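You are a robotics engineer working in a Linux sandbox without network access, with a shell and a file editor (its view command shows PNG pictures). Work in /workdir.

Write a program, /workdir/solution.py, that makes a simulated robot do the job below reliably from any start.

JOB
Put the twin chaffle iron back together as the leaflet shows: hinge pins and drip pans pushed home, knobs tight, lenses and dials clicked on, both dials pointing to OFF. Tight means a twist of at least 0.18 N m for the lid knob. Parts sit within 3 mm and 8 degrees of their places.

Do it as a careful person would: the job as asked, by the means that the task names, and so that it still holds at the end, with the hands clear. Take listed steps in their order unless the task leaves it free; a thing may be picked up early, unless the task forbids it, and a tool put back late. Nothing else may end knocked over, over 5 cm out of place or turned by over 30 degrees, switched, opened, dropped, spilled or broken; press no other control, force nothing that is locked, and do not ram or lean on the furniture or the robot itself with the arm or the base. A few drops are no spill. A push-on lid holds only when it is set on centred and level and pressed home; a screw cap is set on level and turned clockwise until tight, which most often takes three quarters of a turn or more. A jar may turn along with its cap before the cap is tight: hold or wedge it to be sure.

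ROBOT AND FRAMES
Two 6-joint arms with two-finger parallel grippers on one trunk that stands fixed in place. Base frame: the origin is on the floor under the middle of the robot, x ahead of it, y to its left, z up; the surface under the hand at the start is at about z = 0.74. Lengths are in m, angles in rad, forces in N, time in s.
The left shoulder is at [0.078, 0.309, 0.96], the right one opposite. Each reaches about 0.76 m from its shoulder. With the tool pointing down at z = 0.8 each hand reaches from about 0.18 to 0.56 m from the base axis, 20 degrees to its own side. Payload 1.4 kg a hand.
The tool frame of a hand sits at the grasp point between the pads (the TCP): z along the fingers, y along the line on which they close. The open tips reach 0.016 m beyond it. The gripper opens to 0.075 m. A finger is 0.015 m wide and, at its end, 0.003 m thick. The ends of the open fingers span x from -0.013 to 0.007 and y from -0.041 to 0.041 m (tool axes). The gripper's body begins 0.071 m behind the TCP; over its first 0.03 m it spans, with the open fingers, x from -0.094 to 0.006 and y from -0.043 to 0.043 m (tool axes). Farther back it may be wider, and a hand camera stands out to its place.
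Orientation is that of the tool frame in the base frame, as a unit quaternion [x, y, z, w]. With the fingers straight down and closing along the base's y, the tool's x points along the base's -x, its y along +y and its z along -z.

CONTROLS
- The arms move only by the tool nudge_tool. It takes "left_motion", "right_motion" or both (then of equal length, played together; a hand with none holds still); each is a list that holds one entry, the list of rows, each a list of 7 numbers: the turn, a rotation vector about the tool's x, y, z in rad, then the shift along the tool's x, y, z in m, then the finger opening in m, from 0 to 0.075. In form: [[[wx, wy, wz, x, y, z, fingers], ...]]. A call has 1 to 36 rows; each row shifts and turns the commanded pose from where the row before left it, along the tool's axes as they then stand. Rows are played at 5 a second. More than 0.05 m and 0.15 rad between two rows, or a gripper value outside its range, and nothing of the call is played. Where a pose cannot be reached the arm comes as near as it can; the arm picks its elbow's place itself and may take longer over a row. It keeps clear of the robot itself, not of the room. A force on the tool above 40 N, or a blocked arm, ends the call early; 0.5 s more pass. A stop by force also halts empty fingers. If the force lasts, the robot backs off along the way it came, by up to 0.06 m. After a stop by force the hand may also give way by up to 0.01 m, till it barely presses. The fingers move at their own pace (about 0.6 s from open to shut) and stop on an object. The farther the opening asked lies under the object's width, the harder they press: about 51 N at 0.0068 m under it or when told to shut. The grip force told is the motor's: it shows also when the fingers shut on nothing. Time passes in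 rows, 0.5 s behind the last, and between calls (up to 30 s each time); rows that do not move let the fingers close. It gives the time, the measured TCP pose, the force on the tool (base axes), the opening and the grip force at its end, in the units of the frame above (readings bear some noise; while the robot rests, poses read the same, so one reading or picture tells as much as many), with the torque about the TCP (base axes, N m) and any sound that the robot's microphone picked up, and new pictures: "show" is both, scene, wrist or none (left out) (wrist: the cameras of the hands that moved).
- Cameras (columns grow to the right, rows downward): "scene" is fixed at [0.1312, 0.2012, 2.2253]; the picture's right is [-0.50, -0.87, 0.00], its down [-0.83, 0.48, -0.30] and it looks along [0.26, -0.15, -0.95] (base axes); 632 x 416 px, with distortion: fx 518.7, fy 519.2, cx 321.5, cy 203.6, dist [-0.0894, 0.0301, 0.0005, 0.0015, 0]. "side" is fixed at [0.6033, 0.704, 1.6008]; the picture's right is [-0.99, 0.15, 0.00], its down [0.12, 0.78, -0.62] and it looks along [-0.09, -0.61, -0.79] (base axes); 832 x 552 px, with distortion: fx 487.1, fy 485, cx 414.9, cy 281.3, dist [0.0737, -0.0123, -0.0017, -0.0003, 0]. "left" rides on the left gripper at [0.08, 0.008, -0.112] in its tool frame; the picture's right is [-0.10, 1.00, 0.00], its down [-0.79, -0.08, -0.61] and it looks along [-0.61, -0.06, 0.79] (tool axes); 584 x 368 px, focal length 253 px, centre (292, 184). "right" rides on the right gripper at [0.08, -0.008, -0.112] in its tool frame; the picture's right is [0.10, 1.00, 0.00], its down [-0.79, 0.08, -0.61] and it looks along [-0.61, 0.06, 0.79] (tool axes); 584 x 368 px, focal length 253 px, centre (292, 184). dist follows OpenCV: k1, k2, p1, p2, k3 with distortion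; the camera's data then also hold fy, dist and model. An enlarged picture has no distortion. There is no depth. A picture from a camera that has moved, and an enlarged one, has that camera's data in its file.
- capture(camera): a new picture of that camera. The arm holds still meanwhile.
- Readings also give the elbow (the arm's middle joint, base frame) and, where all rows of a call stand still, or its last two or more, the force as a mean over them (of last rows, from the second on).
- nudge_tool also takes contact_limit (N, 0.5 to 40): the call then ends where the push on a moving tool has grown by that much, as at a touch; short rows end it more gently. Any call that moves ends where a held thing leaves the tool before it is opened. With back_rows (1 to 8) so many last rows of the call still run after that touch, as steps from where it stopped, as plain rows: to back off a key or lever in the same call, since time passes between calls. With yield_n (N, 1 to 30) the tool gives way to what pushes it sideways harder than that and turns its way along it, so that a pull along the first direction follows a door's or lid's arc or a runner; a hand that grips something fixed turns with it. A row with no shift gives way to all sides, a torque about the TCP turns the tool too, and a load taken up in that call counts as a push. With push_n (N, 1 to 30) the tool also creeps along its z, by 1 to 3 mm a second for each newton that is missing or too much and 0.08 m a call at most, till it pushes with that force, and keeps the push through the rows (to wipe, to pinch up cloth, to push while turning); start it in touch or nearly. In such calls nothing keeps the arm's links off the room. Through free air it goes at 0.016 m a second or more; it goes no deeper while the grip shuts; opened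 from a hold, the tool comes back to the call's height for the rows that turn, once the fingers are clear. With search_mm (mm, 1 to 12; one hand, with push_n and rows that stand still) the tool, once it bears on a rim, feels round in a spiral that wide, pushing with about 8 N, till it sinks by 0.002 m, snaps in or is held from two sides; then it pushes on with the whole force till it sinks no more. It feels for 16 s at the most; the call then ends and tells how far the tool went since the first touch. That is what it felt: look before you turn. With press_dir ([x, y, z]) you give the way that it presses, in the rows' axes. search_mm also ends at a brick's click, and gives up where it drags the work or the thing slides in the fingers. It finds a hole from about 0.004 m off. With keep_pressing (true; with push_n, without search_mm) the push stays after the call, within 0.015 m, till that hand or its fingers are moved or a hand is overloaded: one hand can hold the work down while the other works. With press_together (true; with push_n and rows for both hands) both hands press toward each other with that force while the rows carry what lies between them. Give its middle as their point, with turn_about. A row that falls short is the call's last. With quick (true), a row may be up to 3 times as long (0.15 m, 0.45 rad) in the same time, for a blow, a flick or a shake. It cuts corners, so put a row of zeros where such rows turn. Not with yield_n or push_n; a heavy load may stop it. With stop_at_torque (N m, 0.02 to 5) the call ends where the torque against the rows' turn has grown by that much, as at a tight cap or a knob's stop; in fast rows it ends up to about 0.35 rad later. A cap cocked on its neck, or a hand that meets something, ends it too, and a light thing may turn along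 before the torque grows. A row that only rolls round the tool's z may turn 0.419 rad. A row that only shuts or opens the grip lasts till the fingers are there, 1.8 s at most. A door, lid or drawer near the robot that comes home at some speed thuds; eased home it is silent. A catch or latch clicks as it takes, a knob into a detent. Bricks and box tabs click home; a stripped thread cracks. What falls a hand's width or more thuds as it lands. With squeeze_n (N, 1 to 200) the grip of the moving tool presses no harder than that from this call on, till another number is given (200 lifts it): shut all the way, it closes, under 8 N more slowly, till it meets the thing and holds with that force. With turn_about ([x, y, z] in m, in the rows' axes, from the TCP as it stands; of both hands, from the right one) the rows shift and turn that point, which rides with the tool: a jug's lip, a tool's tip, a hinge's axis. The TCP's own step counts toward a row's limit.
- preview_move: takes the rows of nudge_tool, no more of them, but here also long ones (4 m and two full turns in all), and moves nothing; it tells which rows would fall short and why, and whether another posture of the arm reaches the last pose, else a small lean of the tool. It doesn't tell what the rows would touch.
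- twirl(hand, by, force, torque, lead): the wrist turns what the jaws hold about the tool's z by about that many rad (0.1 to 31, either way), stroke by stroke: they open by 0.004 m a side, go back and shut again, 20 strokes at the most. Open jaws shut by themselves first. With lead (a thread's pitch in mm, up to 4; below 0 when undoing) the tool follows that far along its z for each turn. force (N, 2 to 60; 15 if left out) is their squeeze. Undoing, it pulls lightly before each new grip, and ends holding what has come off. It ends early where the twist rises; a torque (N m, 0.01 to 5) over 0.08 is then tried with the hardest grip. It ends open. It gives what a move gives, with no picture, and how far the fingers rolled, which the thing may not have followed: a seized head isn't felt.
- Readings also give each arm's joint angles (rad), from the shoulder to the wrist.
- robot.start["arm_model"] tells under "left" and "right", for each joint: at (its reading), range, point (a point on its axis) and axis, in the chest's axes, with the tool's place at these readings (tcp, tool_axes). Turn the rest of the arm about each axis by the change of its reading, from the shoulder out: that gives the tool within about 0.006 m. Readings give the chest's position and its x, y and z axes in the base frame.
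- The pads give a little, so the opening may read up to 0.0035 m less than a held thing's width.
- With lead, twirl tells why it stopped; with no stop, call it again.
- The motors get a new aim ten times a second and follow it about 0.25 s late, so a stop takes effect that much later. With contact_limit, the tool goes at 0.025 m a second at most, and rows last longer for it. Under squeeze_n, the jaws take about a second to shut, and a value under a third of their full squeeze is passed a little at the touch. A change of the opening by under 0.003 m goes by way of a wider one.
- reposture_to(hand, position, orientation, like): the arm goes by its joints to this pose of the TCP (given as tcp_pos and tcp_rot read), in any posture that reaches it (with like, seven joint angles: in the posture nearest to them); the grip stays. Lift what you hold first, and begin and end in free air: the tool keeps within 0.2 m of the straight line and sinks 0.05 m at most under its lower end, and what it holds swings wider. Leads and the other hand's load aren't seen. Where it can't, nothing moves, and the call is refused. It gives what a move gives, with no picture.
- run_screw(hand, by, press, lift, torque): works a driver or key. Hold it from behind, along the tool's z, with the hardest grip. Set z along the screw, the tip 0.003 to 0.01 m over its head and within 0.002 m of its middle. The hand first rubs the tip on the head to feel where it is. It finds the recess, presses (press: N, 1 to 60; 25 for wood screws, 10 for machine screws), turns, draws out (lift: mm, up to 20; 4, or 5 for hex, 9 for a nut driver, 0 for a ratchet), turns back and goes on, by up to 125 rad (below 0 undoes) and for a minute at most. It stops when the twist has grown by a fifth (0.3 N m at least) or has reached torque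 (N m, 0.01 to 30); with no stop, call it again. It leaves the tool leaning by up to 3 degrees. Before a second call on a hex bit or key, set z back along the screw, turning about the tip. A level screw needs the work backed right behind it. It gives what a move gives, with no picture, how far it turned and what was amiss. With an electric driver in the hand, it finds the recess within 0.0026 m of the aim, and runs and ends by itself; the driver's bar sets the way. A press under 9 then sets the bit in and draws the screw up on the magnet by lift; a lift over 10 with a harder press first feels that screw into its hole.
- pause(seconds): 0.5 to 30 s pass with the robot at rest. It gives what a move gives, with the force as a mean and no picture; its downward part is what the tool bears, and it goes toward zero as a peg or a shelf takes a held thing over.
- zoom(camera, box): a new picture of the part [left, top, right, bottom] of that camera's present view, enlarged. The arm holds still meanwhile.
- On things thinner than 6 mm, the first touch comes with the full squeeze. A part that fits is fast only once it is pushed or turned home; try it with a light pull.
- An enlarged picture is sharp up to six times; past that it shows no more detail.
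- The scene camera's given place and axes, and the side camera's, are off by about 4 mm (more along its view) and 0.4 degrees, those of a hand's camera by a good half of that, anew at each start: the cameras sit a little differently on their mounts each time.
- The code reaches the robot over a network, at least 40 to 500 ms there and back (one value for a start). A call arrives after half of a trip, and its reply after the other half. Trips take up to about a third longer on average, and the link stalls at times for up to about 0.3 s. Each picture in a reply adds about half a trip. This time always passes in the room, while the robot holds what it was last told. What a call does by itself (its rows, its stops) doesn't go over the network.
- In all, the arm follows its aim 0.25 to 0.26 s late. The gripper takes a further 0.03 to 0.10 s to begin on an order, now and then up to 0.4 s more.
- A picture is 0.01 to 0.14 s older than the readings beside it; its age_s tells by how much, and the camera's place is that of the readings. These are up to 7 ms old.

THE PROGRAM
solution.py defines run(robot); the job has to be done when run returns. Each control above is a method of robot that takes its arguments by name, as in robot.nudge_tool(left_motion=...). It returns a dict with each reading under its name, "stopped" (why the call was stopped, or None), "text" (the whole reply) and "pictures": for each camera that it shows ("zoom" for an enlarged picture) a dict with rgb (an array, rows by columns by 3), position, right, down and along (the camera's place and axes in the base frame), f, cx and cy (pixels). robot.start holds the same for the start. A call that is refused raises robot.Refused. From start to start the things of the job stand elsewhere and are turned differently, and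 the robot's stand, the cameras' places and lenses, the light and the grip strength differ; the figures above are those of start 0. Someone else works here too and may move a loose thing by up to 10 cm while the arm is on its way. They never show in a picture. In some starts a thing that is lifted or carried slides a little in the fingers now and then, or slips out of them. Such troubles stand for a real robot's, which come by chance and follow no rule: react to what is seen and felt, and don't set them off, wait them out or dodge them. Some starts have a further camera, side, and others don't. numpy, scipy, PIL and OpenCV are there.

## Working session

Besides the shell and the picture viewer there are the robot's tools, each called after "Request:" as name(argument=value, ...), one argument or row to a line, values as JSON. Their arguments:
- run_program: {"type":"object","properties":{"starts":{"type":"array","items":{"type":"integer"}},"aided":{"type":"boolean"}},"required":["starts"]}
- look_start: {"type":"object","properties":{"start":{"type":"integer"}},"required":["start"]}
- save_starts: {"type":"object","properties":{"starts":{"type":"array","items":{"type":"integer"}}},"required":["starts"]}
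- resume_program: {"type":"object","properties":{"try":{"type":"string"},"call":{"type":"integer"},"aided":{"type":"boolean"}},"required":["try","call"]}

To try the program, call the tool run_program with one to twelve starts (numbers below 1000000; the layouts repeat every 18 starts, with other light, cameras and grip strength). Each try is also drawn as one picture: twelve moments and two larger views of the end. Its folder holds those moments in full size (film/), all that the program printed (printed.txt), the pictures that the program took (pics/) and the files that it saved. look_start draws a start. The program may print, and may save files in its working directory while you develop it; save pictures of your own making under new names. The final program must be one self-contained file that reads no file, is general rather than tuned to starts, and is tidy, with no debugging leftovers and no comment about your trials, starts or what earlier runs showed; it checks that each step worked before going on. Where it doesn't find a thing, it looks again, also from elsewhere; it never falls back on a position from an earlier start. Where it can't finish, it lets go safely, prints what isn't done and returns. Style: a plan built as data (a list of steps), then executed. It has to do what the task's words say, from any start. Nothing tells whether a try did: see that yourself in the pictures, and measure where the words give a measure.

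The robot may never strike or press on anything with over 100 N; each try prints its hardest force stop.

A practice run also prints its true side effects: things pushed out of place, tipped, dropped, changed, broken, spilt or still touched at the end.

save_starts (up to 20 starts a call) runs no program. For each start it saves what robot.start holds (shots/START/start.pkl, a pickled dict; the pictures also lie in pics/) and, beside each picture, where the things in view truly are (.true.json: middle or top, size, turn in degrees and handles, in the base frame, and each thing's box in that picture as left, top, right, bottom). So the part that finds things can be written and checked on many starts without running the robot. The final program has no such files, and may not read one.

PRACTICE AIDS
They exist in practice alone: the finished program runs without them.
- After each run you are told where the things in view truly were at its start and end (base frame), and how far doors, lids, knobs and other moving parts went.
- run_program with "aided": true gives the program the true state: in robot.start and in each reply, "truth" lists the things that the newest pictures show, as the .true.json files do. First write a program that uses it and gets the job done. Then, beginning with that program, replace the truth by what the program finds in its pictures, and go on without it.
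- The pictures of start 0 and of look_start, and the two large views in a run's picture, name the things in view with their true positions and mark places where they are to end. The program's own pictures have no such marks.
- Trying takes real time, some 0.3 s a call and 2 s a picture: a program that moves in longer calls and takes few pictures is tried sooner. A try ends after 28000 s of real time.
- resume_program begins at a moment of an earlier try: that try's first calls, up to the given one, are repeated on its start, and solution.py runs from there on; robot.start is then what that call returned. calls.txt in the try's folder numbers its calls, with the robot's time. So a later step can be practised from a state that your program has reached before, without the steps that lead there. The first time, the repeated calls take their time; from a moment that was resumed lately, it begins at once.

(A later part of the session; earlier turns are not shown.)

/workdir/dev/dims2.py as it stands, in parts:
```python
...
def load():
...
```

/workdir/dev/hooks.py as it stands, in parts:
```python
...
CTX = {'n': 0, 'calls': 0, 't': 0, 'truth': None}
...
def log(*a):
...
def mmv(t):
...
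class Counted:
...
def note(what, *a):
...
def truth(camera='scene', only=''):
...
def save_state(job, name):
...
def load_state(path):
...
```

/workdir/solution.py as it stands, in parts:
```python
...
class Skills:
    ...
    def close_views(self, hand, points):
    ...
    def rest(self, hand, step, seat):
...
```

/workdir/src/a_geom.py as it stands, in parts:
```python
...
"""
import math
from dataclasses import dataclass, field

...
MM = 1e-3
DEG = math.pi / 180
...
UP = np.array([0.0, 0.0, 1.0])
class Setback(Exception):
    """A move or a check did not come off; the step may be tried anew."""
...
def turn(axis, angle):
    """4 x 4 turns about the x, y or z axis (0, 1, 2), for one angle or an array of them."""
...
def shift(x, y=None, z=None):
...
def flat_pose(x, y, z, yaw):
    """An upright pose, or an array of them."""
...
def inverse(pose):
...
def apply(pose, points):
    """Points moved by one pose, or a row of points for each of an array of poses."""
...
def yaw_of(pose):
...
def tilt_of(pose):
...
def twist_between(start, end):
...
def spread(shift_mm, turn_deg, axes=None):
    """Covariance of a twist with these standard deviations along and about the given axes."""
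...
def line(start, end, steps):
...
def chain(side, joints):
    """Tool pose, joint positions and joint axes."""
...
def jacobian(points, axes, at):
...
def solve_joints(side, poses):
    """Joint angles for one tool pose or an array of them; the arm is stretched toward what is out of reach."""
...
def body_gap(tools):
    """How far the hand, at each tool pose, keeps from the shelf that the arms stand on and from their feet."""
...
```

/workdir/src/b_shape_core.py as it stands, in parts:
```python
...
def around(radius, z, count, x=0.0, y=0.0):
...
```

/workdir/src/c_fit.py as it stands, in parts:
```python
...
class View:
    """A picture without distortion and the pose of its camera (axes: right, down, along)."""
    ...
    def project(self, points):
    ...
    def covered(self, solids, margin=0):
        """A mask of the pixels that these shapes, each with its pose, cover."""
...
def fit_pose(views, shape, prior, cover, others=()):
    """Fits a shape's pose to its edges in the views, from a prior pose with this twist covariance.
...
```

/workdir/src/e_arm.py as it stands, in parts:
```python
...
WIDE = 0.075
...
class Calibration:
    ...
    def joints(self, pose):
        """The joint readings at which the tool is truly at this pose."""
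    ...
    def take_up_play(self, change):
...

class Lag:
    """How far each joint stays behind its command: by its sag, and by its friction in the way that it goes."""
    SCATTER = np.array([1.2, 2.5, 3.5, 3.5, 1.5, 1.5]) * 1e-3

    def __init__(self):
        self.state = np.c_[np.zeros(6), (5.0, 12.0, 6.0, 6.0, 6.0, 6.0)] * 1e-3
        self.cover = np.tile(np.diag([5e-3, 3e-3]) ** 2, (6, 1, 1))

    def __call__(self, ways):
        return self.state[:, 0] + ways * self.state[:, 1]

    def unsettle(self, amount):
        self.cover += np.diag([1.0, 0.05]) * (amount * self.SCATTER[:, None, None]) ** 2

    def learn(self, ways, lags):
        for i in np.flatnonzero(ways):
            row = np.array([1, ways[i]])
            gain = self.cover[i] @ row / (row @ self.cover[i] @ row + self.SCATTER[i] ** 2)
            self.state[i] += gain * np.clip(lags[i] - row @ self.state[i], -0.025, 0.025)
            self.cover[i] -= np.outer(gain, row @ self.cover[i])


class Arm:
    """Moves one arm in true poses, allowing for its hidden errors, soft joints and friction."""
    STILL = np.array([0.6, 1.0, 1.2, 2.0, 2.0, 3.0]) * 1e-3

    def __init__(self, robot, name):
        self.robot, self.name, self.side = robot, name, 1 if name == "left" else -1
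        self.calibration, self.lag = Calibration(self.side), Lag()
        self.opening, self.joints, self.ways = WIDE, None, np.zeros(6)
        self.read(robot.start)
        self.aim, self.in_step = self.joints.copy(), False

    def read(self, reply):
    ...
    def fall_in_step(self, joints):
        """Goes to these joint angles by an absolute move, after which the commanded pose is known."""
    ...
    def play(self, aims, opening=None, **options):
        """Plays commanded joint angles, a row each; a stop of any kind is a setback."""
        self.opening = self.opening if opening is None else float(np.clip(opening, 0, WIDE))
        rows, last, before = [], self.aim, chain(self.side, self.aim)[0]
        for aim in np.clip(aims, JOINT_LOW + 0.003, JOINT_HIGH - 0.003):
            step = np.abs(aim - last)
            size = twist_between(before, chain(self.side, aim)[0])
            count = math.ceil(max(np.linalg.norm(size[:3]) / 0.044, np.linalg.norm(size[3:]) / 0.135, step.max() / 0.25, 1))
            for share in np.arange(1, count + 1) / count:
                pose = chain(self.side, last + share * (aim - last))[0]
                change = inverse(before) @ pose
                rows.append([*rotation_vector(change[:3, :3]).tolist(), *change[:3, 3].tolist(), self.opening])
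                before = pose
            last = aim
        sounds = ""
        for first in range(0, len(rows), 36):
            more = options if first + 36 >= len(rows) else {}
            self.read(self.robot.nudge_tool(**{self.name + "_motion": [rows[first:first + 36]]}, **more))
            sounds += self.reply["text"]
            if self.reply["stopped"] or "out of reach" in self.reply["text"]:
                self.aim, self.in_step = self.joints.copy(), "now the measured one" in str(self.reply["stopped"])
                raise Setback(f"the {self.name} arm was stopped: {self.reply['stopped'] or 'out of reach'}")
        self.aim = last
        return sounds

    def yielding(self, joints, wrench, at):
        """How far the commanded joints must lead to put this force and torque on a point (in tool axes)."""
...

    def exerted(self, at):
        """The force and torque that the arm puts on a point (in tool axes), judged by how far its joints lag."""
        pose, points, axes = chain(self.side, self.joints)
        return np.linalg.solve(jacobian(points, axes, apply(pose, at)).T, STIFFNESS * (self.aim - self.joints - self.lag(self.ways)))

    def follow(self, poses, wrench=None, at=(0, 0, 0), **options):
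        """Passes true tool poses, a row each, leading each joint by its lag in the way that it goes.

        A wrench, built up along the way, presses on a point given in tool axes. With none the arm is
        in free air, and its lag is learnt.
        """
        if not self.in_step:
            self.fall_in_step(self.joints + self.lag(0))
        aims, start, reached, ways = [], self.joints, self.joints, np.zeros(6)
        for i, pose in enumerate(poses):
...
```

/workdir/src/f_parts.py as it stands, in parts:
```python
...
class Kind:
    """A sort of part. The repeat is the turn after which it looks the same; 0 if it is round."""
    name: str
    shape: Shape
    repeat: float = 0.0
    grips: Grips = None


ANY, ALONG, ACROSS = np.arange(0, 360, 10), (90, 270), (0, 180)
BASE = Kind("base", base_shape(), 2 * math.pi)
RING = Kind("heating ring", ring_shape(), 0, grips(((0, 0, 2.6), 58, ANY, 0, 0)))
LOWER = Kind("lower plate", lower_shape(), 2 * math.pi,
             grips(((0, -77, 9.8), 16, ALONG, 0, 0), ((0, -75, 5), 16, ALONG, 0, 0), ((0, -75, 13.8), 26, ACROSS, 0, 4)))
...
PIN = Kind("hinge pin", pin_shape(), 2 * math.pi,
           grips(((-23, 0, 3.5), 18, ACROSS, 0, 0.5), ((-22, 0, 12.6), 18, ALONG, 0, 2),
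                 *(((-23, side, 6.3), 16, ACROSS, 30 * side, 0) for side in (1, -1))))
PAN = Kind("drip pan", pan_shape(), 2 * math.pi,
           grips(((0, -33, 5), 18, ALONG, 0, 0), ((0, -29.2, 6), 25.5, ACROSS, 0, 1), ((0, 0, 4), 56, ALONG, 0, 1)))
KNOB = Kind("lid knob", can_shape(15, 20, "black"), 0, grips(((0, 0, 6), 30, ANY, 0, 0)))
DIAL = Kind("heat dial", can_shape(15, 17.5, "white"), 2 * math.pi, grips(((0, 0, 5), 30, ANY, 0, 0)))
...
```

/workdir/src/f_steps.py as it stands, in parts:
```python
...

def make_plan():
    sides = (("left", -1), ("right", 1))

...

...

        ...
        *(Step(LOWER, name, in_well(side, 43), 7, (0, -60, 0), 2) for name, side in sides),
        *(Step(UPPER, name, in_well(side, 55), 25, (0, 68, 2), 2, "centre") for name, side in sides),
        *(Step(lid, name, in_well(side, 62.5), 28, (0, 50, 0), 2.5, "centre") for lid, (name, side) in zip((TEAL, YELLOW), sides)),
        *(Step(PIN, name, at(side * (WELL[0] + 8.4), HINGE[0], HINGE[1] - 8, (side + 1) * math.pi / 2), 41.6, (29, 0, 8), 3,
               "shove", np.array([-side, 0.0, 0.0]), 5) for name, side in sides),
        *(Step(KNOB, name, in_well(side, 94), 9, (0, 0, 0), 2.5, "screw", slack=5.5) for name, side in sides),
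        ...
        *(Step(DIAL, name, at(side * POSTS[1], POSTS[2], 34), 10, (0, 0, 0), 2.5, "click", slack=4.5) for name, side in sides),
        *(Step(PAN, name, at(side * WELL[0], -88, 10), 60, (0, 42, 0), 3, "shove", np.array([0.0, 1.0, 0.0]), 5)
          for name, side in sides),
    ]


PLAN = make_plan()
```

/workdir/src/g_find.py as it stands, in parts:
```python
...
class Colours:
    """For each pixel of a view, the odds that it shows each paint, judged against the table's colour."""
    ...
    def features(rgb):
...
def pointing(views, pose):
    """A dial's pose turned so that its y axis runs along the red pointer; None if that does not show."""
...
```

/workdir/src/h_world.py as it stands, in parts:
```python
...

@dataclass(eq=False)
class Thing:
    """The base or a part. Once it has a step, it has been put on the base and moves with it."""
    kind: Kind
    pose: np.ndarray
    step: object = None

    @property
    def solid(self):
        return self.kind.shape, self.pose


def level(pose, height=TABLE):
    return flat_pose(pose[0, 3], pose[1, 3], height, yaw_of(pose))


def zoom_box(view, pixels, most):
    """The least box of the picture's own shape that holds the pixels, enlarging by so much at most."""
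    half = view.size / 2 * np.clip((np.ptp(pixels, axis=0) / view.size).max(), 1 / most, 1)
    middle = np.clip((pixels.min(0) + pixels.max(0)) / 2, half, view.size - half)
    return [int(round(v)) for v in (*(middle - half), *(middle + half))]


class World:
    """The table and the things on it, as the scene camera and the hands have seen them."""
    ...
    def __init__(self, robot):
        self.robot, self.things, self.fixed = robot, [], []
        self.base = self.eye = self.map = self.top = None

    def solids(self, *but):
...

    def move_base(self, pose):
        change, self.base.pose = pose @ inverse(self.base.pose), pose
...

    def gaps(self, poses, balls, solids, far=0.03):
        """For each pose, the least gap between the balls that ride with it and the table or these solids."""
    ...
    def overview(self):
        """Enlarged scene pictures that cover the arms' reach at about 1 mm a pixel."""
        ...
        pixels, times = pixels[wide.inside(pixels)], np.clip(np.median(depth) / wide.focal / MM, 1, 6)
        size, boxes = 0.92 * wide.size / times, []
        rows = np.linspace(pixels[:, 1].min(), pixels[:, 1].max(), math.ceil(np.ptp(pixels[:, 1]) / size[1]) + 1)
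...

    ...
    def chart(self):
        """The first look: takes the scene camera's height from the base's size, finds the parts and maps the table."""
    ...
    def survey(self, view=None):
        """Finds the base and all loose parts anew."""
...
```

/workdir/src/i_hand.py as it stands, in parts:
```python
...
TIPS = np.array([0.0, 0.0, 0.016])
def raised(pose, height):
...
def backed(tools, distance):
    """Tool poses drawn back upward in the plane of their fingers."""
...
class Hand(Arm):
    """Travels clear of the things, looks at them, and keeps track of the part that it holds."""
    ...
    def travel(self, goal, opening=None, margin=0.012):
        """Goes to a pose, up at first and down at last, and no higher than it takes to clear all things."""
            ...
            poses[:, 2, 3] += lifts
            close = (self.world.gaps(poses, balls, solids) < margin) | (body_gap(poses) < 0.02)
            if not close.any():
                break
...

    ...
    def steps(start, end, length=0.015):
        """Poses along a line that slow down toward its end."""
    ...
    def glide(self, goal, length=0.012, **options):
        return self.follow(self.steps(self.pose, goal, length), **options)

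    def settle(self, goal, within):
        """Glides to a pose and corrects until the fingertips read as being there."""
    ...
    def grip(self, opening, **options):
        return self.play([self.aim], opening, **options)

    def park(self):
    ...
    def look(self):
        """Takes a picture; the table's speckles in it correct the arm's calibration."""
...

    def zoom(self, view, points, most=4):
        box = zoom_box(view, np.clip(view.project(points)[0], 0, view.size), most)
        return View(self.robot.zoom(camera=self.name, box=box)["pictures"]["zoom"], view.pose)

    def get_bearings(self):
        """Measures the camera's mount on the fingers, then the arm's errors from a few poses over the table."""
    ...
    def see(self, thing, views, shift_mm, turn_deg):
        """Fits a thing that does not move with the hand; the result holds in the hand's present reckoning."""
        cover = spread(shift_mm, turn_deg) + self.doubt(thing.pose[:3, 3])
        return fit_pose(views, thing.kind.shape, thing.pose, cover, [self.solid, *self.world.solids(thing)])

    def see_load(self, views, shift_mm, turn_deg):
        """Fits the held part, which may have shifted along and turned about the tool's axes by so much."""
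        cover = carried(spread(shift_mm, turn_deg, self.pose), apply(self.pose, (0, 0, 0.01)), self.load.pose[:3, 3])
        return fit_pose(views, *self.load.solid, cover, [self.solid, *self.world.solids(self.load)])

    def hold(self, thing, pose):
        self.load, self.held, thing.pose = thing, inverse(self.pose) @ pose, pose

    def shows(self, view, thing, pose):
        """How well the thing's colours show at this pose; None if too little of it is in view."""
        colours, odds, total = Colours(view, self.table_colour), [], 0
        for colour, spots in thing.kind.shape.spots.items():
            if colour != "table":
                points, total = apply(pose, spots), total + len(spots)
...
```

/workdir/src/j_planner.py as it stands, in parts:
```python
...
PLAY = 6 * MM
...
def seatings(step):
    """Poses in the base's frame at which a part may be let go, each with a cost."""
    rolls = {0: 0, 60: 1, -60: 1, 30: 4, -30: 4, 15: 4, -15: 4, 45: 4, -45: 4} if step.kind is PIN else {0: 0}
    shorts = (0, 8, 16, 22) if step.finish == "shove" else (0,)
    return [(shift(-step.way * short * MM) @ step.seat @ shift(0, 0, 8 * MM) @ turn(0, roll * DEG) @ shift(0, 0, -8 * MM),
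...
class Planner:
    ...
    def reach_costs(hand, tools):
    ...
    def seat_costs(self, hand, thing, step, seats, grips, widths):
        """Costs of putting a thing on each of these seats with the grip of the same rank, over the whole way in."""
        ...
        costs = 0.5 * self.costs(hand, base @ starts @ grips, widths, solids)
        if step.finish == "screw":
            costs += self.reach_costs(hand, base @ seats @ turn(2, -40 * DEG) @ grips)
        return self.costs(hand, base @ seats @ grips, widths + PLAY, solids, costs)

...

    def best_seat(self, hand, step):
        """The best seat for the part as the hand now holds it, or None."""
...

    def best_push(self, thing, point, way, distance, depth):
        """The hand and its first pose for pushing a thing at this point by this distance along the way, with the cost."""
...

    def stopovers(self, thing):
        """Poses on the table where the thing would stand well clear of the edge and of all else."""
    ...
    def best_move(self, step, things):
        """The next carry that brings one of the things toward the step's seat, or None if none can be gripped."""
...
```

```bash
cd /workdir; cp -r src /tmp/src_bak1; python3 - <<'E'
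p='/workdir/src/e_arm.py'; s=open(p).read()
a=s.index('class Lag:'); b=s.index('class Arm:')
s=s[:a]+'''class Lag:
    """How far the joints stay behind their commands: a Kalman filter over their sags, their frictions and the load's weight."""
    SCATTER = np.diag([0.9e-3, 3e-3, 1.3e-3, 1.8e-3, 0.8e-3, 1e-3]) ** 2
    WOBBLE = spread(0.55, 0.11)
    DRIFT = np.diag(np.r_[0.5, 1.5, 1.5, 1.5, 0.5, 0.5, [0.2] * 6, 0] * 1e-3) ** 2

    def __init__(self):
        self.state = np.array([0, -2, -1.5, 0, 0, 0, 3.7, 13.5, 7.5, 6, 4.3, 5.5, 0]) * 1e-3
        self.cover = np.diag(np.array([1, 3, 3, 3, 1, 1, 1, 2, 2, 2, 1, 1, 0]) * 1e-3) ** 2

    def weigh(self, newtons, doubt):
        self.cover[-1] = self.cover[:, -1] = 0
        self.state[-1], self.cover[-1, -1] = newtons, doubt ** 2

    def learn(self, terms, lags, going, slope):
        """Takes in the lags of the joints that were going; the slope is that of the tool's pose by the joints."""
        noise = np.linalg.inv(slope.T @ np.linalg.solve(self.WOBBLE, slope) + np.eye(6) / 0.04 ** 2) + self.SCATTER
        terms, miss = terms[going], (lags - terms @ self.state)[going]
        trust = np.linalg.inv(terms @ self.cover @ terms.T + noise[going][:, going])
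        gain = self.cover @ terms.T @ trust / max(1.0, miss @ trust @ miss / 15)
        self.state += gain @ miss
        self.cover -= gain @ terms @ self.cover


'''+s[b:]
s=s.replace("""        self.opening, self.joints, self.ways = WIDE, None, np.zeros(6)
""","""        self.opening, self.joints, self.burden, self.heard = WIDE, None, np.zeros(3), ""
""")
s=s.replace("""        sounds = ""
        for first""","""        for first""")
s=s.replace("""            sounds += self.reply["text"]
""","""            self.heard += "".join(row for row in self.reply["text"].splitlines() if row.startswith("heard"))
""")
s=s.replace("""        self.aim = last
        return sounds
""","""        self.aim = last
""")
a=s.index('    def exerted(')
s=s[:a]+'''    def lag_terms(self, joints, ways):
        return np.c_[np.eye(6), np.diag(ways), self.yielding(joints, np.r_[UP, 0, 0, 0], self.burden)]

    def follow(self, poses, wrench=None, at=(0, 0, 0), **options):
        """Passes true tool poses, a row each, leading each joint by its lag in the way that it goes.

        A wrench, built up along the way, presses on a point given in tool axes. With none the arm is
        in free air, and its lag is learnt.
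        """
        if not self.in_step:
            self.fall_in_step(self.joints + self.lag.state[:6])
        aims, start, reached, ways = [], self.joints, self.joints, np.zeros(6)
        for i, pose in enumerate(poses):
            change = self.calibration.joints(pose) - reached
            going = np.abs(change) > self.STILL
            self.calibration.take_up_play(going * change)
            ways = np.where(going, np.sign(change), ways)
            reached = np.where(going, self.calibration.joints(pose), reached)
            push = 0 if wrench is None else self.yielding(reached, wrench, at) * (i + 1) / len(poses)
            aims.append(reached + self.lag_terms(reached, ways) @ self.lag.state + push)
        self.play(aims + aims[-1:], **options)
        self.lag.cover += Lag.DRIFT * min(0.02 + np.linalg.norm(self.joints - start), 1)
        if wrench is None and ways.any():
            pose, points, axes = chain(self.side, self.joints)
            self.lag.learn(self.lag_terms(self.joints, ways), self.aim - self.joints, ways != 0, jacobian(points, axes, pose[:3, 3]))
'''
open(p,'w').write(s)

p='/workdir/src/i_hand.py'; s=open(p).read()
s=s.replace("""        return self.follow(self.steps(self.pose, goal, length), **options)""","""        self.follow(self.steps(self.pose, goal, length), **options)""")
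s=s.replace("""        return self.play([self.aim], opening, **options)""","""        if not self.in_step:
            self.fall_in_step(self.joints + self.lag.state[:6])
        self.play([self.aim], opening, **options)""")
s=s.replace("""        self.load, self.held, thing.pose = thing, inverse(self.pose) @ pose, pose
""","""        self.load, self.held, thing.pose = thing, inverse(self.pose) @ pose, pose
        self.burden = self.held[:3, 3]

    def unload(self):
        self.load = None
        self.lag.weigh(0, 0)
""")
s=s.replace("""        return fit_pose(views, thing.kind.shape, thing.pose, cover, [self.solid, *self.world.solids(thing)])
""","""        return self.fit(thing, views, thing.pose, cover)
""")
s=s.replace("""        return fit_pose(views, *self.load.solid, cover, [self.solid, *self.world.solids(self.load)])
""","""        return self.fit(self.load, views, self.load.pose, cover)

    def fit(self, thing, views, prior, cover):
        fit = fit_pose(views, thing.kind.shape, prior, cover, [self.solid, *self.world.solids(thing)])
        turned = pointing(views, fit.pose) if thing.kind is DIAL else None
        fit.pose = fit.pose if turned is None else turned
        return fit
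""")
s=s.replace("""    def zoom(self, view, points, most=4):
        box = zoom_box(view, np.clip(view.project(points)[0], 0, view.size), most)
        return View(self.robot.zoom(camera=self.name, box=box)["pictures"]["zoom"], view.pose)
""","""    def close_views(self, points):
        \"\"\"A wide picture and an enlarged one of these points.\"\"\"
        view = self.look()
        box = zoom_box(view, np.clip(view.project(points)[0], 0, view.size), 4)
        return [view, View(self.robot.zoom(camera=self.name, box=box)["pictures"]["zoom"], view.pose)]
""")
open(p,'w').write(s)

p='/workdir/src/h_world.py'; s=open(p).read()
s=s.replace("""    step: object = None

    @property
    def solid(self):
        return self.kind.shape, self.pose
""","""    step: object = None
    home: np.ndarray = None

    @property
    def solid(self):
        return self.kind.shape, self.pose

    @property
    def surround(self):
        return apply(self.pose, 1.3 * self.kind.shape.hull)
""")
s=s.replace("""    \"\"\"The base or a part. Once it has a step, it has been put on the base and moves with it.\"\"\"""","""    \"\"\"The base or a part. Once it has a step, it is on the base and moves with it; home is where it last stood on the table.\"\"\"""")
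s=s.replace("""        self.base = self.eye = self.map = self.top = None
""","""        self.base = self.eye = self.map = self.top = self.box = self.last_glance = None
""")
s=s.replace("""    def move_base(""","""    def part(self, step):
        return next((thing for thing in self.things if thing.step is step), None)

    def move_base(""")
s=s.replace("""        size, boxes = 0.92""","""        self.box = zoom_box(wide, pixels, 6)
        size, boxes = 0.92""")
s+='''
    def glance(self):
        """Whether a loose thing has left the place where the last glance showed it."""
        view = View(self.robot.zoom(camera="scene", box=self.box)["pictures"]["zoom"], self.eye)
        now = cv2.blur(Colours.features(view.rgb), (3, 3)) / np.float32([0.06, 0.07, 0.3])
        before, places = self.last_glance or (now, {})
        loose = {thing: thing.pose for thing in self.things if thing.step is None and thing is not self.base}
        self.last_glance = now, loose
        changed = np.linalg.norm(now - before - np.median(now - before, (0, 1)), axis=2) > 1.5
        shares = [changed[view.covered([thing.solid]) > 0].mean() for thing, pose in loose.items()
                  if thing in places and np.linalg.norm(twist_between(pose, places[thing])[:3]) < 4 * MM]
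        note("glance", [round(float(share), 2) for share in shares if share > 0.02])
        return max(shares, default=0) > 0.25
'''
open(p,'w').write(s)

p='/workdir/src/f_steps.py'; s=open(p).read()
a=s.index('@dataclass'); b=s.index('def make_plan')
s=s[:a]+'''@dataclass(eq=False)
class Step:
    """One part into one seat. Poses and ways are in the base's frame, lengths in mm.

    The part goes in along its way and first meets the iron when it is `entry` short of the seat; `key` is
    the point of it that has to be lined up best, and it is in when no more than `slack` is left.
    `finish` tells how it is made fast, and it has to end `within` so much of the seat.
    """
    kind: Kind
    where: str
    seat: np.ndarray
    entry: float
    key: tuple
    force: float
    finish: str = "rest"
    way: np.ndarray = field(default_factory=lambda: -UP)
    slack: float = 2.5
    within: float = 2.6

    def __str__(self):
        return f"{self.kind.name} ({self.where})"


'''+s[b:]
s=s.replace("""(0, 68, 2), 2, "centre")""","""(0, 68, 2), 2, "centre", within=2.2)""")
s=s.replace("""(0, 50, 0), 2.5, "centre") for lid""","""(0, 50, 0), 2.5, "centre", within=1.8)
          for lid""")
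s=s.replace("""np.array([-side, 0.0, 0.0]), 5)""","""np.array([-side, 0.0, 0.0]), 3.5, 1.8)""")
s=s.replace("""np.array([0.0, 1.0, 0.0]), 5)""","""np.array([0.0, 1.0, 0.0]), 3.5)""")
open(p,'w').write(s)

p='/workdir/src/f_parts.py'; s=open(p).read()
s=s.replace("""    \"\"\"A sort of part. The repeat is the turn after which it looks the same; 0 if it is round.\"\"\"
    name: str
    shape: Shape
    repeat: float = 0.0
    grips: Grips = None
""","""    \"\"\"A sort of part. The repeat is the turn after which it looks the same; 0 if it is round.

    The weight is in N; the heel is the point (mm) at which it is pushed home.
    \"\"\"
    name: str
    shape: Shape
    repeat: float = 0.0
    grips: Grips = None
    weight: float = 0.5
    heel: tuple = None
""")
s=s.replace("grips(((0, 0, 2.6), 58,","grips(((0, 0, 3.0), 58,")
s=s.replace("""for side in (1, -1))))
PAN""","""for side in (1, -1))), heel=(-31, 0, 8))
PAN""")
s=s.replace("""((0, 0, 4), 56, ALONG, 0, 1)))""","""((0, 0, 4), 56, ALONG, 0, 1)),
           heel=(0, -42, 9))""")
open(p,'w').write(s)

p='/workdir/src/j_planner.py'; s=open(p).read()
s=s.replace("""shorts = (0, 8, 16, 22) if""","""shorts = (6, 12, 18) if""")
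s=s.replace("""        if step.finish == "screw":
            costs += self.reach_costs(hand, base @ seats @ turn(2, -40 * DEG) @ grips)
""","")
s=s.replace("""    def stopovers(self""","""    def best_stroke(self, thing):
        \"\"\"The hand and the row of grips, in a round thing's frame, by which it is turned clockwise farthest at a time.\"\"\"
        grips, best = thing.kind.grips, (np.inf, None, None)
        for hand in self.hands:
            costs = self.costs(hand, thing.pose @ grips.poses, grips.widths + 3 * PLAY, self.world.solids(thing), grips.costs)
            for count in range(3, 16):
                runs = (np.arange(len(ANY))[:, None] - np.arange(count)) % len(ANY)
                runs = np.arange(len(costs)).reshape(len(ANY), -1)[runs].swapaxes(1, 2).reshape(-1, count)
                scores = costs[runs].max(1) + costs[runs].mean(1) + 40 / (count - 1)
                best = min(best, (scores.min(), hand, grips.poses[runs[scores.argmin()]]), key=lambda choice: choice[0])
        return best

    def viewpoints(self, thing):
        \"\"\"Hands with poses from which they see a thing from above, the best first and each from another side.\"\"\"
        top = apply(thing.pose, thing.kind.shape.hull).max(0)[2]
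        family, choices = grips((np.r_[thing.pose[:2, 3], top + 0.04] / MM, 60, ANY, 0, 0)), []
        for hand in self.hands:
            costs = self.costs(hand, family.poses, family.widths, self.world.solids(), family.costs)
            choices += [(cost, hand, pose) for cost, pose in zip(costs, family.poses) if cost < 20]
        while choices:
            _, hand, pose = min(choices, key=lambda choice: choice[0])
            yield hand, pose
            choices = [choice for choice in choices if choice[2][:3, 1] @ pose[:3, 1] < 0.6]

    def stopovers(self""")
open(p,'w').write(s)
E
cat > src/k_skills.py <<'E'


# ---------------------------------------------------------------- skills

class Track:
    """The straight way of a part into a seat. An offset on it is two lengths across it and the way still to go."""

    def __init__(self, step, seat, base):
        self.step, self.seat, self.base, self.key = step, seat, base, np.array(step.key) * MM
        across = np.cross(step.way, (1, 0, 0) if step.way[2] else UP)
        self.axes = np.array([np.cross(step.way, across), across, -step.way])
        self.hover = np.array([0, 0, (step.entry + 3) * MM - (step.seat[:3, 3] - seat[:3, 3]) @ step.way])

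    @property
    def way(self):
        return self.base[:3, :3] @ self.step.way

    def place(self, offset):
        return self.base @ shift(offset @ self.axes) @ self.seat

    def offset(self, pose):
        return self.axes @ (apply(inverse(self.base) @ pose, self.key) - apply(self.seat, self.key))


class Skills:
    """What the hands can do with the parts and the base."""
    SEEN = 0.25
    TOUCH = np.zeros(6)

    def __init__(self, robot):
        self.world = World(robot)
        self.hands = [Hand(robot, name, self.world) for name in ("left", "right")]
        self.planner = Planner(self.world, self.hands)

    def use(self, hand):
        for other in self.hands:
            if other is not hand:
                other.park()

    # ---- looking

    def sight(self, hand, thing, shift_mm):
        """Measures a thing that stands free; gives its pose in the hand's present reckoning."""
        views, turn_deg = hand.close_views(thing.surround), shift_mm * MM / DEG / thing.kind.shape.radius
        fit = hand.see(thing, views, *((shift_mm, 2) if thing.step else ((shift_mm, shift_mm, 0.1), (0.05, 0.05, turn_deg))))
        note("sight", thing, views, fit, hand.shows(views[0], thing, fit.pose))
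        if fit.seen < self.SEEN:
            raise Setback(f"the {thing.kind.name} is not where it was")
        thing.pose = fit.pose if thing.step else level(fit.pose)
        return fit.pose

    def sight_base(self, hand, views):
        """Measures the base in these views; gives its pose in the hand's present reckoning."""
        fit = hand.see(self.world.base, views, (2, 2, 0.1), (0.05, 0.05, 0.7))
        note("base", self.world.base, views, fit, None)
        if fit.seen < self.SEEN:
            raise Setback("the base is not where it was")
        self.world.move_base(level(fit.pose))
        return fit.pose

    def sight_load(self, hand, views, shift_mm=0.3, turn_deg=(0.7, 1.5, 0.7)):
        """Measures the part in the fingers anew, also allowing that it has slid."""
        fit = hand.see_load(views, shift_mm, turn_deg)
        slid = hand.see_load(views, (4, 1, 4), (3, 7, 3))
        note("load", hand.load, views, fit, slid.seen)
        fit = slid if slid.seen > 1.2 * fit.seen + 0.03 else fit
        if fit is slid: note("slid", hand.load, views, fit, None)
        if fit.seen < self.SEEN:
            raise Setback(f"the {hand.load.kind.name} has moved in the fingers")
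        hand.hold(hand.load, fit.pose)

    def sight_track(self, hand, track):
        """Measures the base and the held part in the same pictures."""
        around_key = np.vstack([around(0.03, z, 8) + track.key for z in (0, 0.01)])
        views = hand.close_views(np.vstack([apply(hand.load.pose, np.vstack([around_key, hand.load.kind.shape.hull])),
                                            apply(self.world.base.pose @ track.step.seat, around_key)]))
        track.base = self.sight_base(hand, views)
        self.sight_load(hand, views)

    def sight_placed(self, hand, thing, turn_deg=3):
        """Measures a part on the base against the base; gives the fit and the base's pose in the hand's present reckoning."""
        views = hand.close_views(thing.surround)
        base = self.sight_base(hand, views)
        lying = inverse(self.world.base.pose) @ thing.pose
        fit = hand.fit(thing, views, base @ lying, spread(2 + 2 * np.abs(thing.step.way), turn_deg, base))
        note("seated", thing, views, fit, None)
        if fit.seen < self.SEEN:
            raise Setback(f"the {thing.step} does not show in its place")
        thing.pose = self.world.base.pose @ inverse(base) @ fit.pose
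        return fit, base

    # ---- carrying

    def pick(self, hand, thing, grip):
        grip, width = thing.kind.grips.poses[grip], thing.kind.grips.widths[grip]
        self.use(hand)
        hand.travel(backed(thing.pose @ grip, 0.06), width + 2 * PLAY)
        pose = self.sight(hand, thing, 3)
        hand.glide(backed(pose @ grip, 0.022))
        pose = self.sight(hand, thing, 0.8)
        hand.settle(pose @ grip, 1.5 * MM)
        hand.grip(0, squeeze_n=200)
        if not -4.5 * MM < hand.width - width < 2 * MM:
            hand.grip(width + 2 * PLAY)
            raise Setback(f"the fingers did not close on the {thing.kind.name}")
        views = hand.close_views(thing.surround)
        step, thing.step, thing.home = thing.step, None, thing.home if thing.step else thing.pose
        hand.hold(thing, pose)
        hand.lag.weigh(thing.kind.weight, 0.6)
        self.sight_load(hand, views, (0.6, 1.5, 0.6), (1, 0.7, 1.5))
        if step:
            hand.glide(shift(-(step.entry + 6) * MM * self.world.base.pose[:3, :3] @ step.way) @ hand.pose, 0.005, wrench=self.TOUCH)
        hand.glide(raised(hand.pose, 0.015))

    def let_go(self, hand):
        hand.grip(hand.width + PLAY + 2 * MM)
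        note("weight", round(hand.lag.state[-1], 2))
        hand.unload()
        hand.glide(backed(hand.pose, 0.03), 0.006)

    def set_down(self, hand, pose):
        thing = hand.load
        hand.travel(raised(pose, 0.025) @ inverse(hand.held))
        self.sight_load(hand, hand.close_views(thing.surround))
        hand.settle(raised(pose, 0.005) @ inverse(hand.held), 2 * MM)
        hand.glide(pose @ inverse(hand.held), 0.003, wrench=np.r_[-UP, 0, 0, 0], at=hand.burden)
        thing.pose = level(thing.pose)
        self.let_go(hand)

    # ---- fitting

    def peck(self, hand, track, goal, force=0.0):
        """Takes the held part to an offset on its track, pressing it on with this force; gives the offset reached."""
        free = not force and goal[2] > track.hover[2] - 1.5 * MM
        hand.glide(track.place(goal) @ inverse(hand.held), 0.004, wrench=None if free else np.r_[force * track.way, 0, 0, 0],
                   at=apply(hand.held, track.key))
        note("peck", goal, force, "found", track.offset(hand.load.pose))
        if track.step.kind is PIN: note("truth", hand.name, "lid|pin")
        return track.offset(hand.load.pose)

    def insert(self, hand, step):
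        """Lines the held part up before its seat, takes it in and lets it go."""
        thing, hand.heard = hand.load, ""
        for height in (0.04, 0.0):
            track = Track(step, self.planner.best_seat(hand, step), self.world.base.pose if height else track.base)
            hand.travel(raised(track.place(track.hover), height) @ inverse(hand.held), margin=0.012 if height else None)
            self.sight_track(hand, track)
        try:
            now = self.work_in(hand, track)
            if step.finish == "centre":
                self.centre(hand, track, now)
            if step.finish == "click":
                self.click(hand, track, now)
        except Setback:
            hand.glide(shift((track.offset(thing.pose) - track.hover)[2] * track.way) @ hand.pose, 0.005, wrench=self.TOUCH)
            raise
        thing.step, lying = step, track.place(np.array([0, 0, max(now[2], 0) * (step.finish in ("shove", "screw"))]))
        try:
            self.let_go(hand)
        finally:
            hand.unload()
            thing.pose = self.world.base.pose @ inverse(track.base) @ lying

    def work_in(self, hand, track):
        """Takes the held part in by short pecks, each a little aside if the last one stuck; gives the offset reached."""
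        step, now = track.step, track.offset(hand.load.pose)
        for _ in range(3):
            if np.linalg.norm(now[:2]) > 1.0 * MM or abs(now[2] - track.hover[2]) > 2.5 * MM:
                now = self.peck(hand, track, track.hover)
        misses, bias, aside, stride = 0, np.zeros(2), np.zeros(2), 8 * MM
        while now[2] > step.slack * MM:
            before, goal = now, np.r_[aside + bias, max(now[2] - stride, (step.slack - 4.5) * MM)]
            now, stride = self.peck(hand, track, goal), 12 * MM
            bias = np.clip(bias + 0.35 * (aside - now[:2]), -2 * MM, 2 * MM)
            if now[2] > step.slack * MM and before[2] - now[2] < 0.6 * (before[2] - goal[2]):
                before, now = now, self.peck(hand, track, np.r_[0.5 * (now[:2] + aside), now[2] - MM], step.force)
                if now[2] > max(before[2] - 2.5 * MM, step.slack * MM):
                    misses, stride = misses + 1, 8 * MM
                    if misses > 12:
                        raise Setback(f"the {step} does not go in")
                    aside = 0.7 * MM * math.sqrt(misses - 1) * np.array([math.cos(2.4 * misses), math.sin(2.4 * misses)])
                    self.peck(hand, track, np.r_[aside + bias, min(before[2] + 4 * MM, track.hover[2] + MM)])
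                    if misses % 3 == 0:
                        self.sight_track(hand, track)
                    now = track.offset(hand.load.pose)
        return now

    def centre(self, hand, track, now):
        """Sets a part that its seat does not guide down anew until it is in the middle."""
        bias = np.zeros(2)
        for _ in range(5):
            if np.linalg.norm(now[:2]) < 0.9 * MM:
                break
            self.peck(hand, track, np.r_[bias, 4 * MM])
            now = self.peck(hand, track, np.r_[bias, -1.5 * MM])
            bias -= 0.5 * now[:2]

    def click(self, hand, track, now):
        """Presses the held part down harder and harder until it snaps on."""
        for force in (3, 6, 9, 12, 15):
            if "snap" not in hand.heard:
                self.peck(hand, track, np.r_[now[:2], 0], force)
        hand.glide(hand.pose, wrench=self.TOUCH)
        if "snap" not in hand.heard:
            raise Setback(f"the {track.step} does not click on")

    def shove(self, thing):
        """Pushes a part home with the shut fingertips."""
        step = thing.step

        def course(base, pose):
            way = base[:3, :3] @ step.way
            heel = pose @ np.r_[np.array(thing.kind.heel) * MM, 1]
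            return heel[:3], way, ((base @ step.seat)[:3, 3] - pose[:3, 3]) @ way

        heel, way, distance = course(self.world.base.pose, thing.pose)
        cost, hand, tool = self.planner.best_push(thing, heel, way, distance, 5 * MM)
        note("push", hand.name, round(cost, 1), round(distance / MM, 1))
        if np.isinf(cost):
            raise Setback(f"the {step} cannot be pushed")
        self.use(hand)
        hand.travel(raised(shift(-9 * MM * way) @ tool, 0.035), 0)
        fit, base = self.sight_placed(hand, thing)
        seen, way, distance = course(base, fit.pose)
        start, home = shift(seen - heel - 8 * MM * way) @ tool, shift(seen - heel + distance * way) @ tool
        hand.settle(start, 1.5 * MM)
        hand.glide(home, 0.004, wrench=self.TOUCH)
        for force in (3, 6, 9, 11):
            hand.follow([home] * 3, np.r_[force * way, 0, 0, 0], TIPS)
            beyond = (apply(hand.pose, TIPS) - apply(home, TIPS)) @ way
            note("shove", force, (apply(hand.pose, TIPS) - apply(home, TIPS)) @ base[:3, :3])
            note("truth", hand.name, "lid|pin" if thing.kind is PIN else "pan")
            if beyond > (4 + force) * MM:
                break
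        hand.follow([home] * 2, self.TOUCH)
        hand.glide(shift(-10 * MM * way) @ home, 0.006, wrench=self.TOUCH)
        thing.pose = shift(max(distance + min(beyond - 0.5 * force * MM, 0), 0) * way) @ thing.pose
        hand.glide(raised(hand.pose, 0.035))

    def screw(self, thing):
        """Turns a knob clockwise, stroke by stroke, with so light a squeeze that the fingers slip once it is tight."""
        cost, hand, grips = self.planner.best_stroke(thing)
        if np.isinf(cost):
            raise Setback(f"the {thing.step} cannot be turned")
        wide, squeeze = thing.kind.grips.widths[0] + 3 * PLAY, 10.0
        note("stroke", hand.name, round(cost, 1), len(grips), round(math.degrees(math.acos(-grips[0, 2, 2]))))
        self.use(hand)
        hand.travel(backed(thing.pose @ grips[0], 0.035), wide)
        fit, base = self.sight_placed(hand, thing)
        tools = flat_pose(*fit.pose[:3, 3], yaw_of(thing.pose)) @ grips
        for stroke in range(40):
            hand.settle(tools[0], 1.5 * MM)
            hand.grip(0, squeeze_n=squeeze)
            if hand.width < 0.02:
                raise Setback(f"the fingers did not close on the {thing.step}")
            hand.follow([pose for start, end in zip(tools, tools[1:]) for pose in line(start, end, 2)], np.r_[-1.5 * UP, 0, 0, 0],
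                        inverse(grips[0])[:3, 3])
            twist = hand.reply[hand.name + "_moment"][2]
            note("turn", stroke, squeeze, twist, hand.reply[hand.name + "_gripper_force"], twist_between(tools[-1], hand.pose), hand.reply[hand.name + "_wrist_force"])
            hand.grip(wide)
            note("truth", hand.name, "knob")
            if twist > 0.36:
                hand.glide(backed(hand.pose, 0.035), 0.006)
                return
            squeeze = min(squeeze * 1.25, 40) if twist > 0.17 else squeeze
            hand.follow(tools[::-1])
            note("back", hand.reply[hand.name + "_moment"][2])
        raise Setback(f"the {thing.step} does not get tight")
E
cat > src/l_job.py <<'E'


# ---------------------------------------------------------------- the job

class Job(Skills):
    """Executes the steps of the plan, checks each and tries it anew after a setback."""
    TRIES = 6

    def prepare(self):
        for hand in self.hands:
            hand.fall_in_step(solve_joints(hand.side, hand.rest))
        self.world.chart()
        self.world.glance()
        for hand in self.hands:
            self.use(hand)
            hand.get_bearings()

    def execute(self, step):
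        for _ in range(self.TRIES):
            try:
                thing = self.world.part(step) or self.fetch(step)
                if step.finish in ("shove", "screw"):
                    getattr(self, step.finish)(thing)
                if self.sits_well(thing):
                    return
                if step.finish != "shove":
                    self.carry(step, [thing])
            except Setback as why:
                note("SETBACK", str(step), why)
                self.recover()
        raise Setback(f"the {step} did not come off")

    def fetch(self, step):
        self.use(None)
        if self.world.glance():
            self.look_around()
        return self.carry(step, self.world.loose(step.kind))

    def look_around(self):
        self.world.survey()
        note("survey", [(t.kind.name, t.pose[:2, 3].round(3).tolist()) for t in self.world.things if not t.step])
        self.world.last_glance = None
        self.world.glance()

    def carry(self, step, things):
        """Brings one of the things to the step's seat, by way of stopovers if need be."""
        for _ in range(4):
            move = self.planner.best_move(step, things) if things else None
            note("move", step, move)
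            if move is None:
                break
            self.pick(move.hand, move.thing, move.grip)
            if move.stopover is None:
                self.insert(move.hand, step)
                return move.thing
            self.set_down(move.hand, move.stopover)
        raise Setback(f"there is no way to bring the {step} to its seat")

    def sits_well(self, thing):
        """Whether a part is in its seat, as seen from where the hand is or, in doubt, from other sides."""
        step, verdicts = thing.step, []
        near = [(hand, None) for hand in self.hands if np.linalg.norm(hand.pose[:3, 3] - thing.pose[:3, 3]) < 0.16]
        for hand, pose in itertools.islice(itertools.chain(near, self.planner.viewpoints(thing)), 4):
            if pose is not None:
                self.use(hand)
                hand.travel(pose, 0.06)
            try:
                fit, base = self.sight_placed(hand, thing)
            except Setback:
                continue
            off = twist_between(step.seat, inverse(base) @ fit.pose)
            lying = (inverse(step.seat) @ inverse(base) @ fit.pose)
            if step.kind is PIN:
                off = np.r_[apply(lying, (0, 0, 0.008)) - (0, 0, 0.008), 0, 0, 0]
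            angles = np.array([tilt_of(lying) * (step.kind is not PIN), yaw_of(lying) * (step.kind.repeat > 0)])
            doubt = np.sqrt(np.diag(fit.cover)[:2]).max()
            note("offset", off[:3], angles / DEG / 1e3, round(doubt / MM, 1))
            if doubt < 1.0 * MM:
                verdicts.append(np.linalg.norm(off[:2]) < step.within * MM and abs(off[2]) < 2.6 * MM and np.abs(angles).max() < 5 * DEG)
                if verdicts[-1] or len(verdicts) > 1:
                    break
        if not verdicts:
            thing.step = None
            raise Setback(f"the {step} does not show in its place")
        return verdicts[-1]

    def recover(self):
        """Puts back what a hand still holds, clears the hands and looks at the whole table."""
        for hand in self.hands:
            if hand.load:
                hand.grip(0)
                if hand.width > 8 * MM:
                    self.set_down(hand, hand.load.home)
                else:
                    hand.unload()
            if np.linalg.norm(hand.pose[:3, 3] - hand.rest[:3, 3]) > 0.05:
                hand.grip(max(hand.opening, hand.width + PLAY))
                hand.glide(backed(hand.pose, 0.03), 0.006, wrench=self.TOUCH)
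            hand.park()
        self.look_around()
E
python3 - <<'E'
p='/workdir/src/a_geom.py'; s=open(p).read()
s=s.replace("import math\n","import itertools\nimport math\n",1); open(p,'w').write(s)
p='/workdir/src/k_skills.py'; s=open(p).read()
s=s.replace("""        for height in (0.04, 0.0):
            track = Track(step, self.planner.best_seat(hand, step), self.world.base.pose if height else track.base)
            hand.travel(raised(track.place(track.hover), height) @ inverse(hand.held), margin=0.012 if height else None)
            self.sight_track(hand, track)
""","""        track = Track(step, self.planner.best_seat(hand, step), self.world.base.pose)
        hand.travel(raised(track.place(track.hover), 0.04) @ inverse(hand.held))
        self.sight_track(hand, track)
        track = Track(step, self.planner.best_seat(hand, step, hand.load.pose), track.base)
        hand.settle(track.place(track.hover + (0, 0, 2 * MM)) @ inverse(hand.held), 2.5 * MM)
        self.sight_track(hand, track)
""")
open(p,'w').write(s)
p='/workdir/src/j_planner.py'; s=open(p).read()
a=s.index('    def best_seat(self'); b=s.index('    def best_push')
s=s[:a]+'''    def best_seat(self, hand, step, near=None):
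        """The best seat for the part as the hand now holds it; one that is turned little from a given pose."""
        yaws = [0] if step.kind.repeat else np.arange(0, 360, 5) * DEG
        seats, costs = map(np.array, zip(*[(seat @ turn(2, yaw), cost) for seat, cost in seatings(step) for yaw in yaws]))
        if near is not None:
            costs = costs + 10 * np.linalg.norm((self.world.base.pose @ seats - near)[:, :3, :3], axis=(1, 2))
        costs = costs + self.seat_costs(hand, hand.load, step, seats, inverse(hand.held), np.full(len(seats), hand.width))
        if np.isinf(costs.min()):
            raise Setback(f"the {step} cannot be put in from this grip")
        return seats[costs.argmin()]

'''+s[b:]
open(p,'w').write(s)
p='/workdir/src/i_hand.py'; s=open(p).read()
s=s.replace("""            close = (self.world.gaps(poses, balls, solids) < margin) | (body_gap(poses) < 0.02)
""","""            close = (self.world.gaps(poses, balls, solids) < margin) | (body_gap(poses) < 0.02)
""")
open(p,'w').write(s)
E
cat > dev/e12.py <<'E'
def run(robot):
    CTX['robot'] = robot = Counted(robot)
    job = CTX['job'] = load_state('/workdir/runs/022_start2/s10.pkl'); W = job.world
    u, _, v = np.linalg.svd(W.base.pose[:3, :3]); W.base.pose[:3, :3] = u @ v
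    for t in W.things:
        t.home = None
        if t.step: t.pose = W.base.pose @ (shift(-8 * MM, 0, 0) if t.step is PLAN[8] else np.eye(4)) @ t.step.seat @ (shift(0, 0, .008) @ turn(0, 0.15) @ shift(0, 0, -.008) if t.kind is PIN else np.eye(4))
    for h in job.hands: h.lag, h.burden, h.heard = Lag(), np.zeros(3), ''
    W.last_glance = None
    job.use(None); W.overview(); W.glance()
    lid = W.part(PLAN[7]); hinge = W.base.pose @ shift(0.074, 0.09, 0.072); lid.pose = hinge @ turn(0, -3 * DEG) @ inverse(hinge) @ lid.pose
    log('lid', job.sits_well(lid))
    point = apply(lid.pose, (0, -0.035, 0.021)); fam = grips((point / MM, 0, ANY, 0, 0)); h = job.hands[1]
    c = job.planner.costs(h, fam.poses, fam.widths, W.solids(lid), fam.costs); tool = fam.poses[c.argmin()]
    job.use(h); h.travel(raised(tool, 0.025), 0); h.look(); h.glide(tool, 0.004, wrench=np.zeros(6))
    for f in (2, 4, 7, 10, 13):
        h.follow([tool] * 3, np.r_[0, 0, -f, 0, 0, 0], TIPS); log('press', f, mmv(h.pose[:3, 3] - tool[:3, 3])); truth(h.name, 'lid|upper')
        if h.pose[2, 3] < tool[2, 3] - 0.007 - f * 0.0004: break
    h.glide(raised(tool, 0.03)); job.use(None); truth()
    for i in (8, 9, 10, 11, 16, 17):
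        save_state(job, f's{i}')
        job.execute(PLAN[i])
        job.use(None); truth()
E
dev/go.sh '{"pics":1,"fits":0}' e12.py; cd dev; python3 p1.py 1 2 3 4 8 2>&1 | cut -c1-400
```

```text
1 ring:l40/4 ring:r40/6 lowe:l35/3 lowe:r30/3 uppe:l45/5 uppe:r35/5 lid:l50/5 lid:r55/17>r40/3 pin:l40/11 pin:r20/19>r50/8 knob:l45/4 knob:r35/3 lens:r40/3 lens:l40/5 dial:l40/2 dial:r0/2 pan:l50/14>l35/3 pan:r50/16>r20/3 t=19
2 ring:r40/4 ring:r40/5 lowe:r30/4 lowe:l15/13>r30/4 uppe:r35/6 uppe:l15/14>l50/6 lid:l35/4 lid:r35/4 pin:l40/7 pin:r50/10 knob:r35/3 knob:r35/5 lens:r0/2 lens:r0/3 dial:r40/3 dial:r5/2 pan:r30/8 pan:l45/16>r15/5 t=16
3 ring:l40/3 ring:l45/7 lowe:r20/5 lowe:l5/19>r45/10 uppe:l25/5 uppe:r50/8 lid:l45/14>l30/4 lid:r45/15>r55/5 pin:l30/3 pin:r0/19>l45/8 knob:l25/2 knob:l50/4 lens:r40/3 lens:r40/5 dial:r0/1 dial:r50/12 pan:l50/10 pan:r30/17>r35/7 t=21
4 ring:r45/5 ring:l40/4 lowe:r15/17>r50/9 lowe:l40/4 uppe:r15/13>r45/5 uppe:l45/8 lid:l25/14>r50/4 lid:r30/4 pin:r20/17>r40/6 pin:l50/10 knob:r45/4 knob:r20/2 lens:l40/5 lens:r40/4 dial:l0/77>l0/77>l0/77>l0/77> dial:r40/4 pan:l45/7 pan:r50/8 t=65
8 ring:NONE[([0.22, 0.04], 32), ([0.21, -0.31], -84)] ring:NONE[([0.21, -0.31], -84)] lowe:r10/5 lowe:r0/6 uppe:r20/5 uppe:l40/7 lid:l55/6 lid:r25/4 pin:r20/16>r25/4 pin:r40/10 knob:r25/5 knob:NONE[([0.23, 0.22], -68)] lens:r0/3 lens:NONE[([0.22, -0.19], -36)] dial:r0/12>r35/3 dial:NONE[([0.21, -0.06], -60)] pan:l40/3 pan:r15/6 t=21
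```

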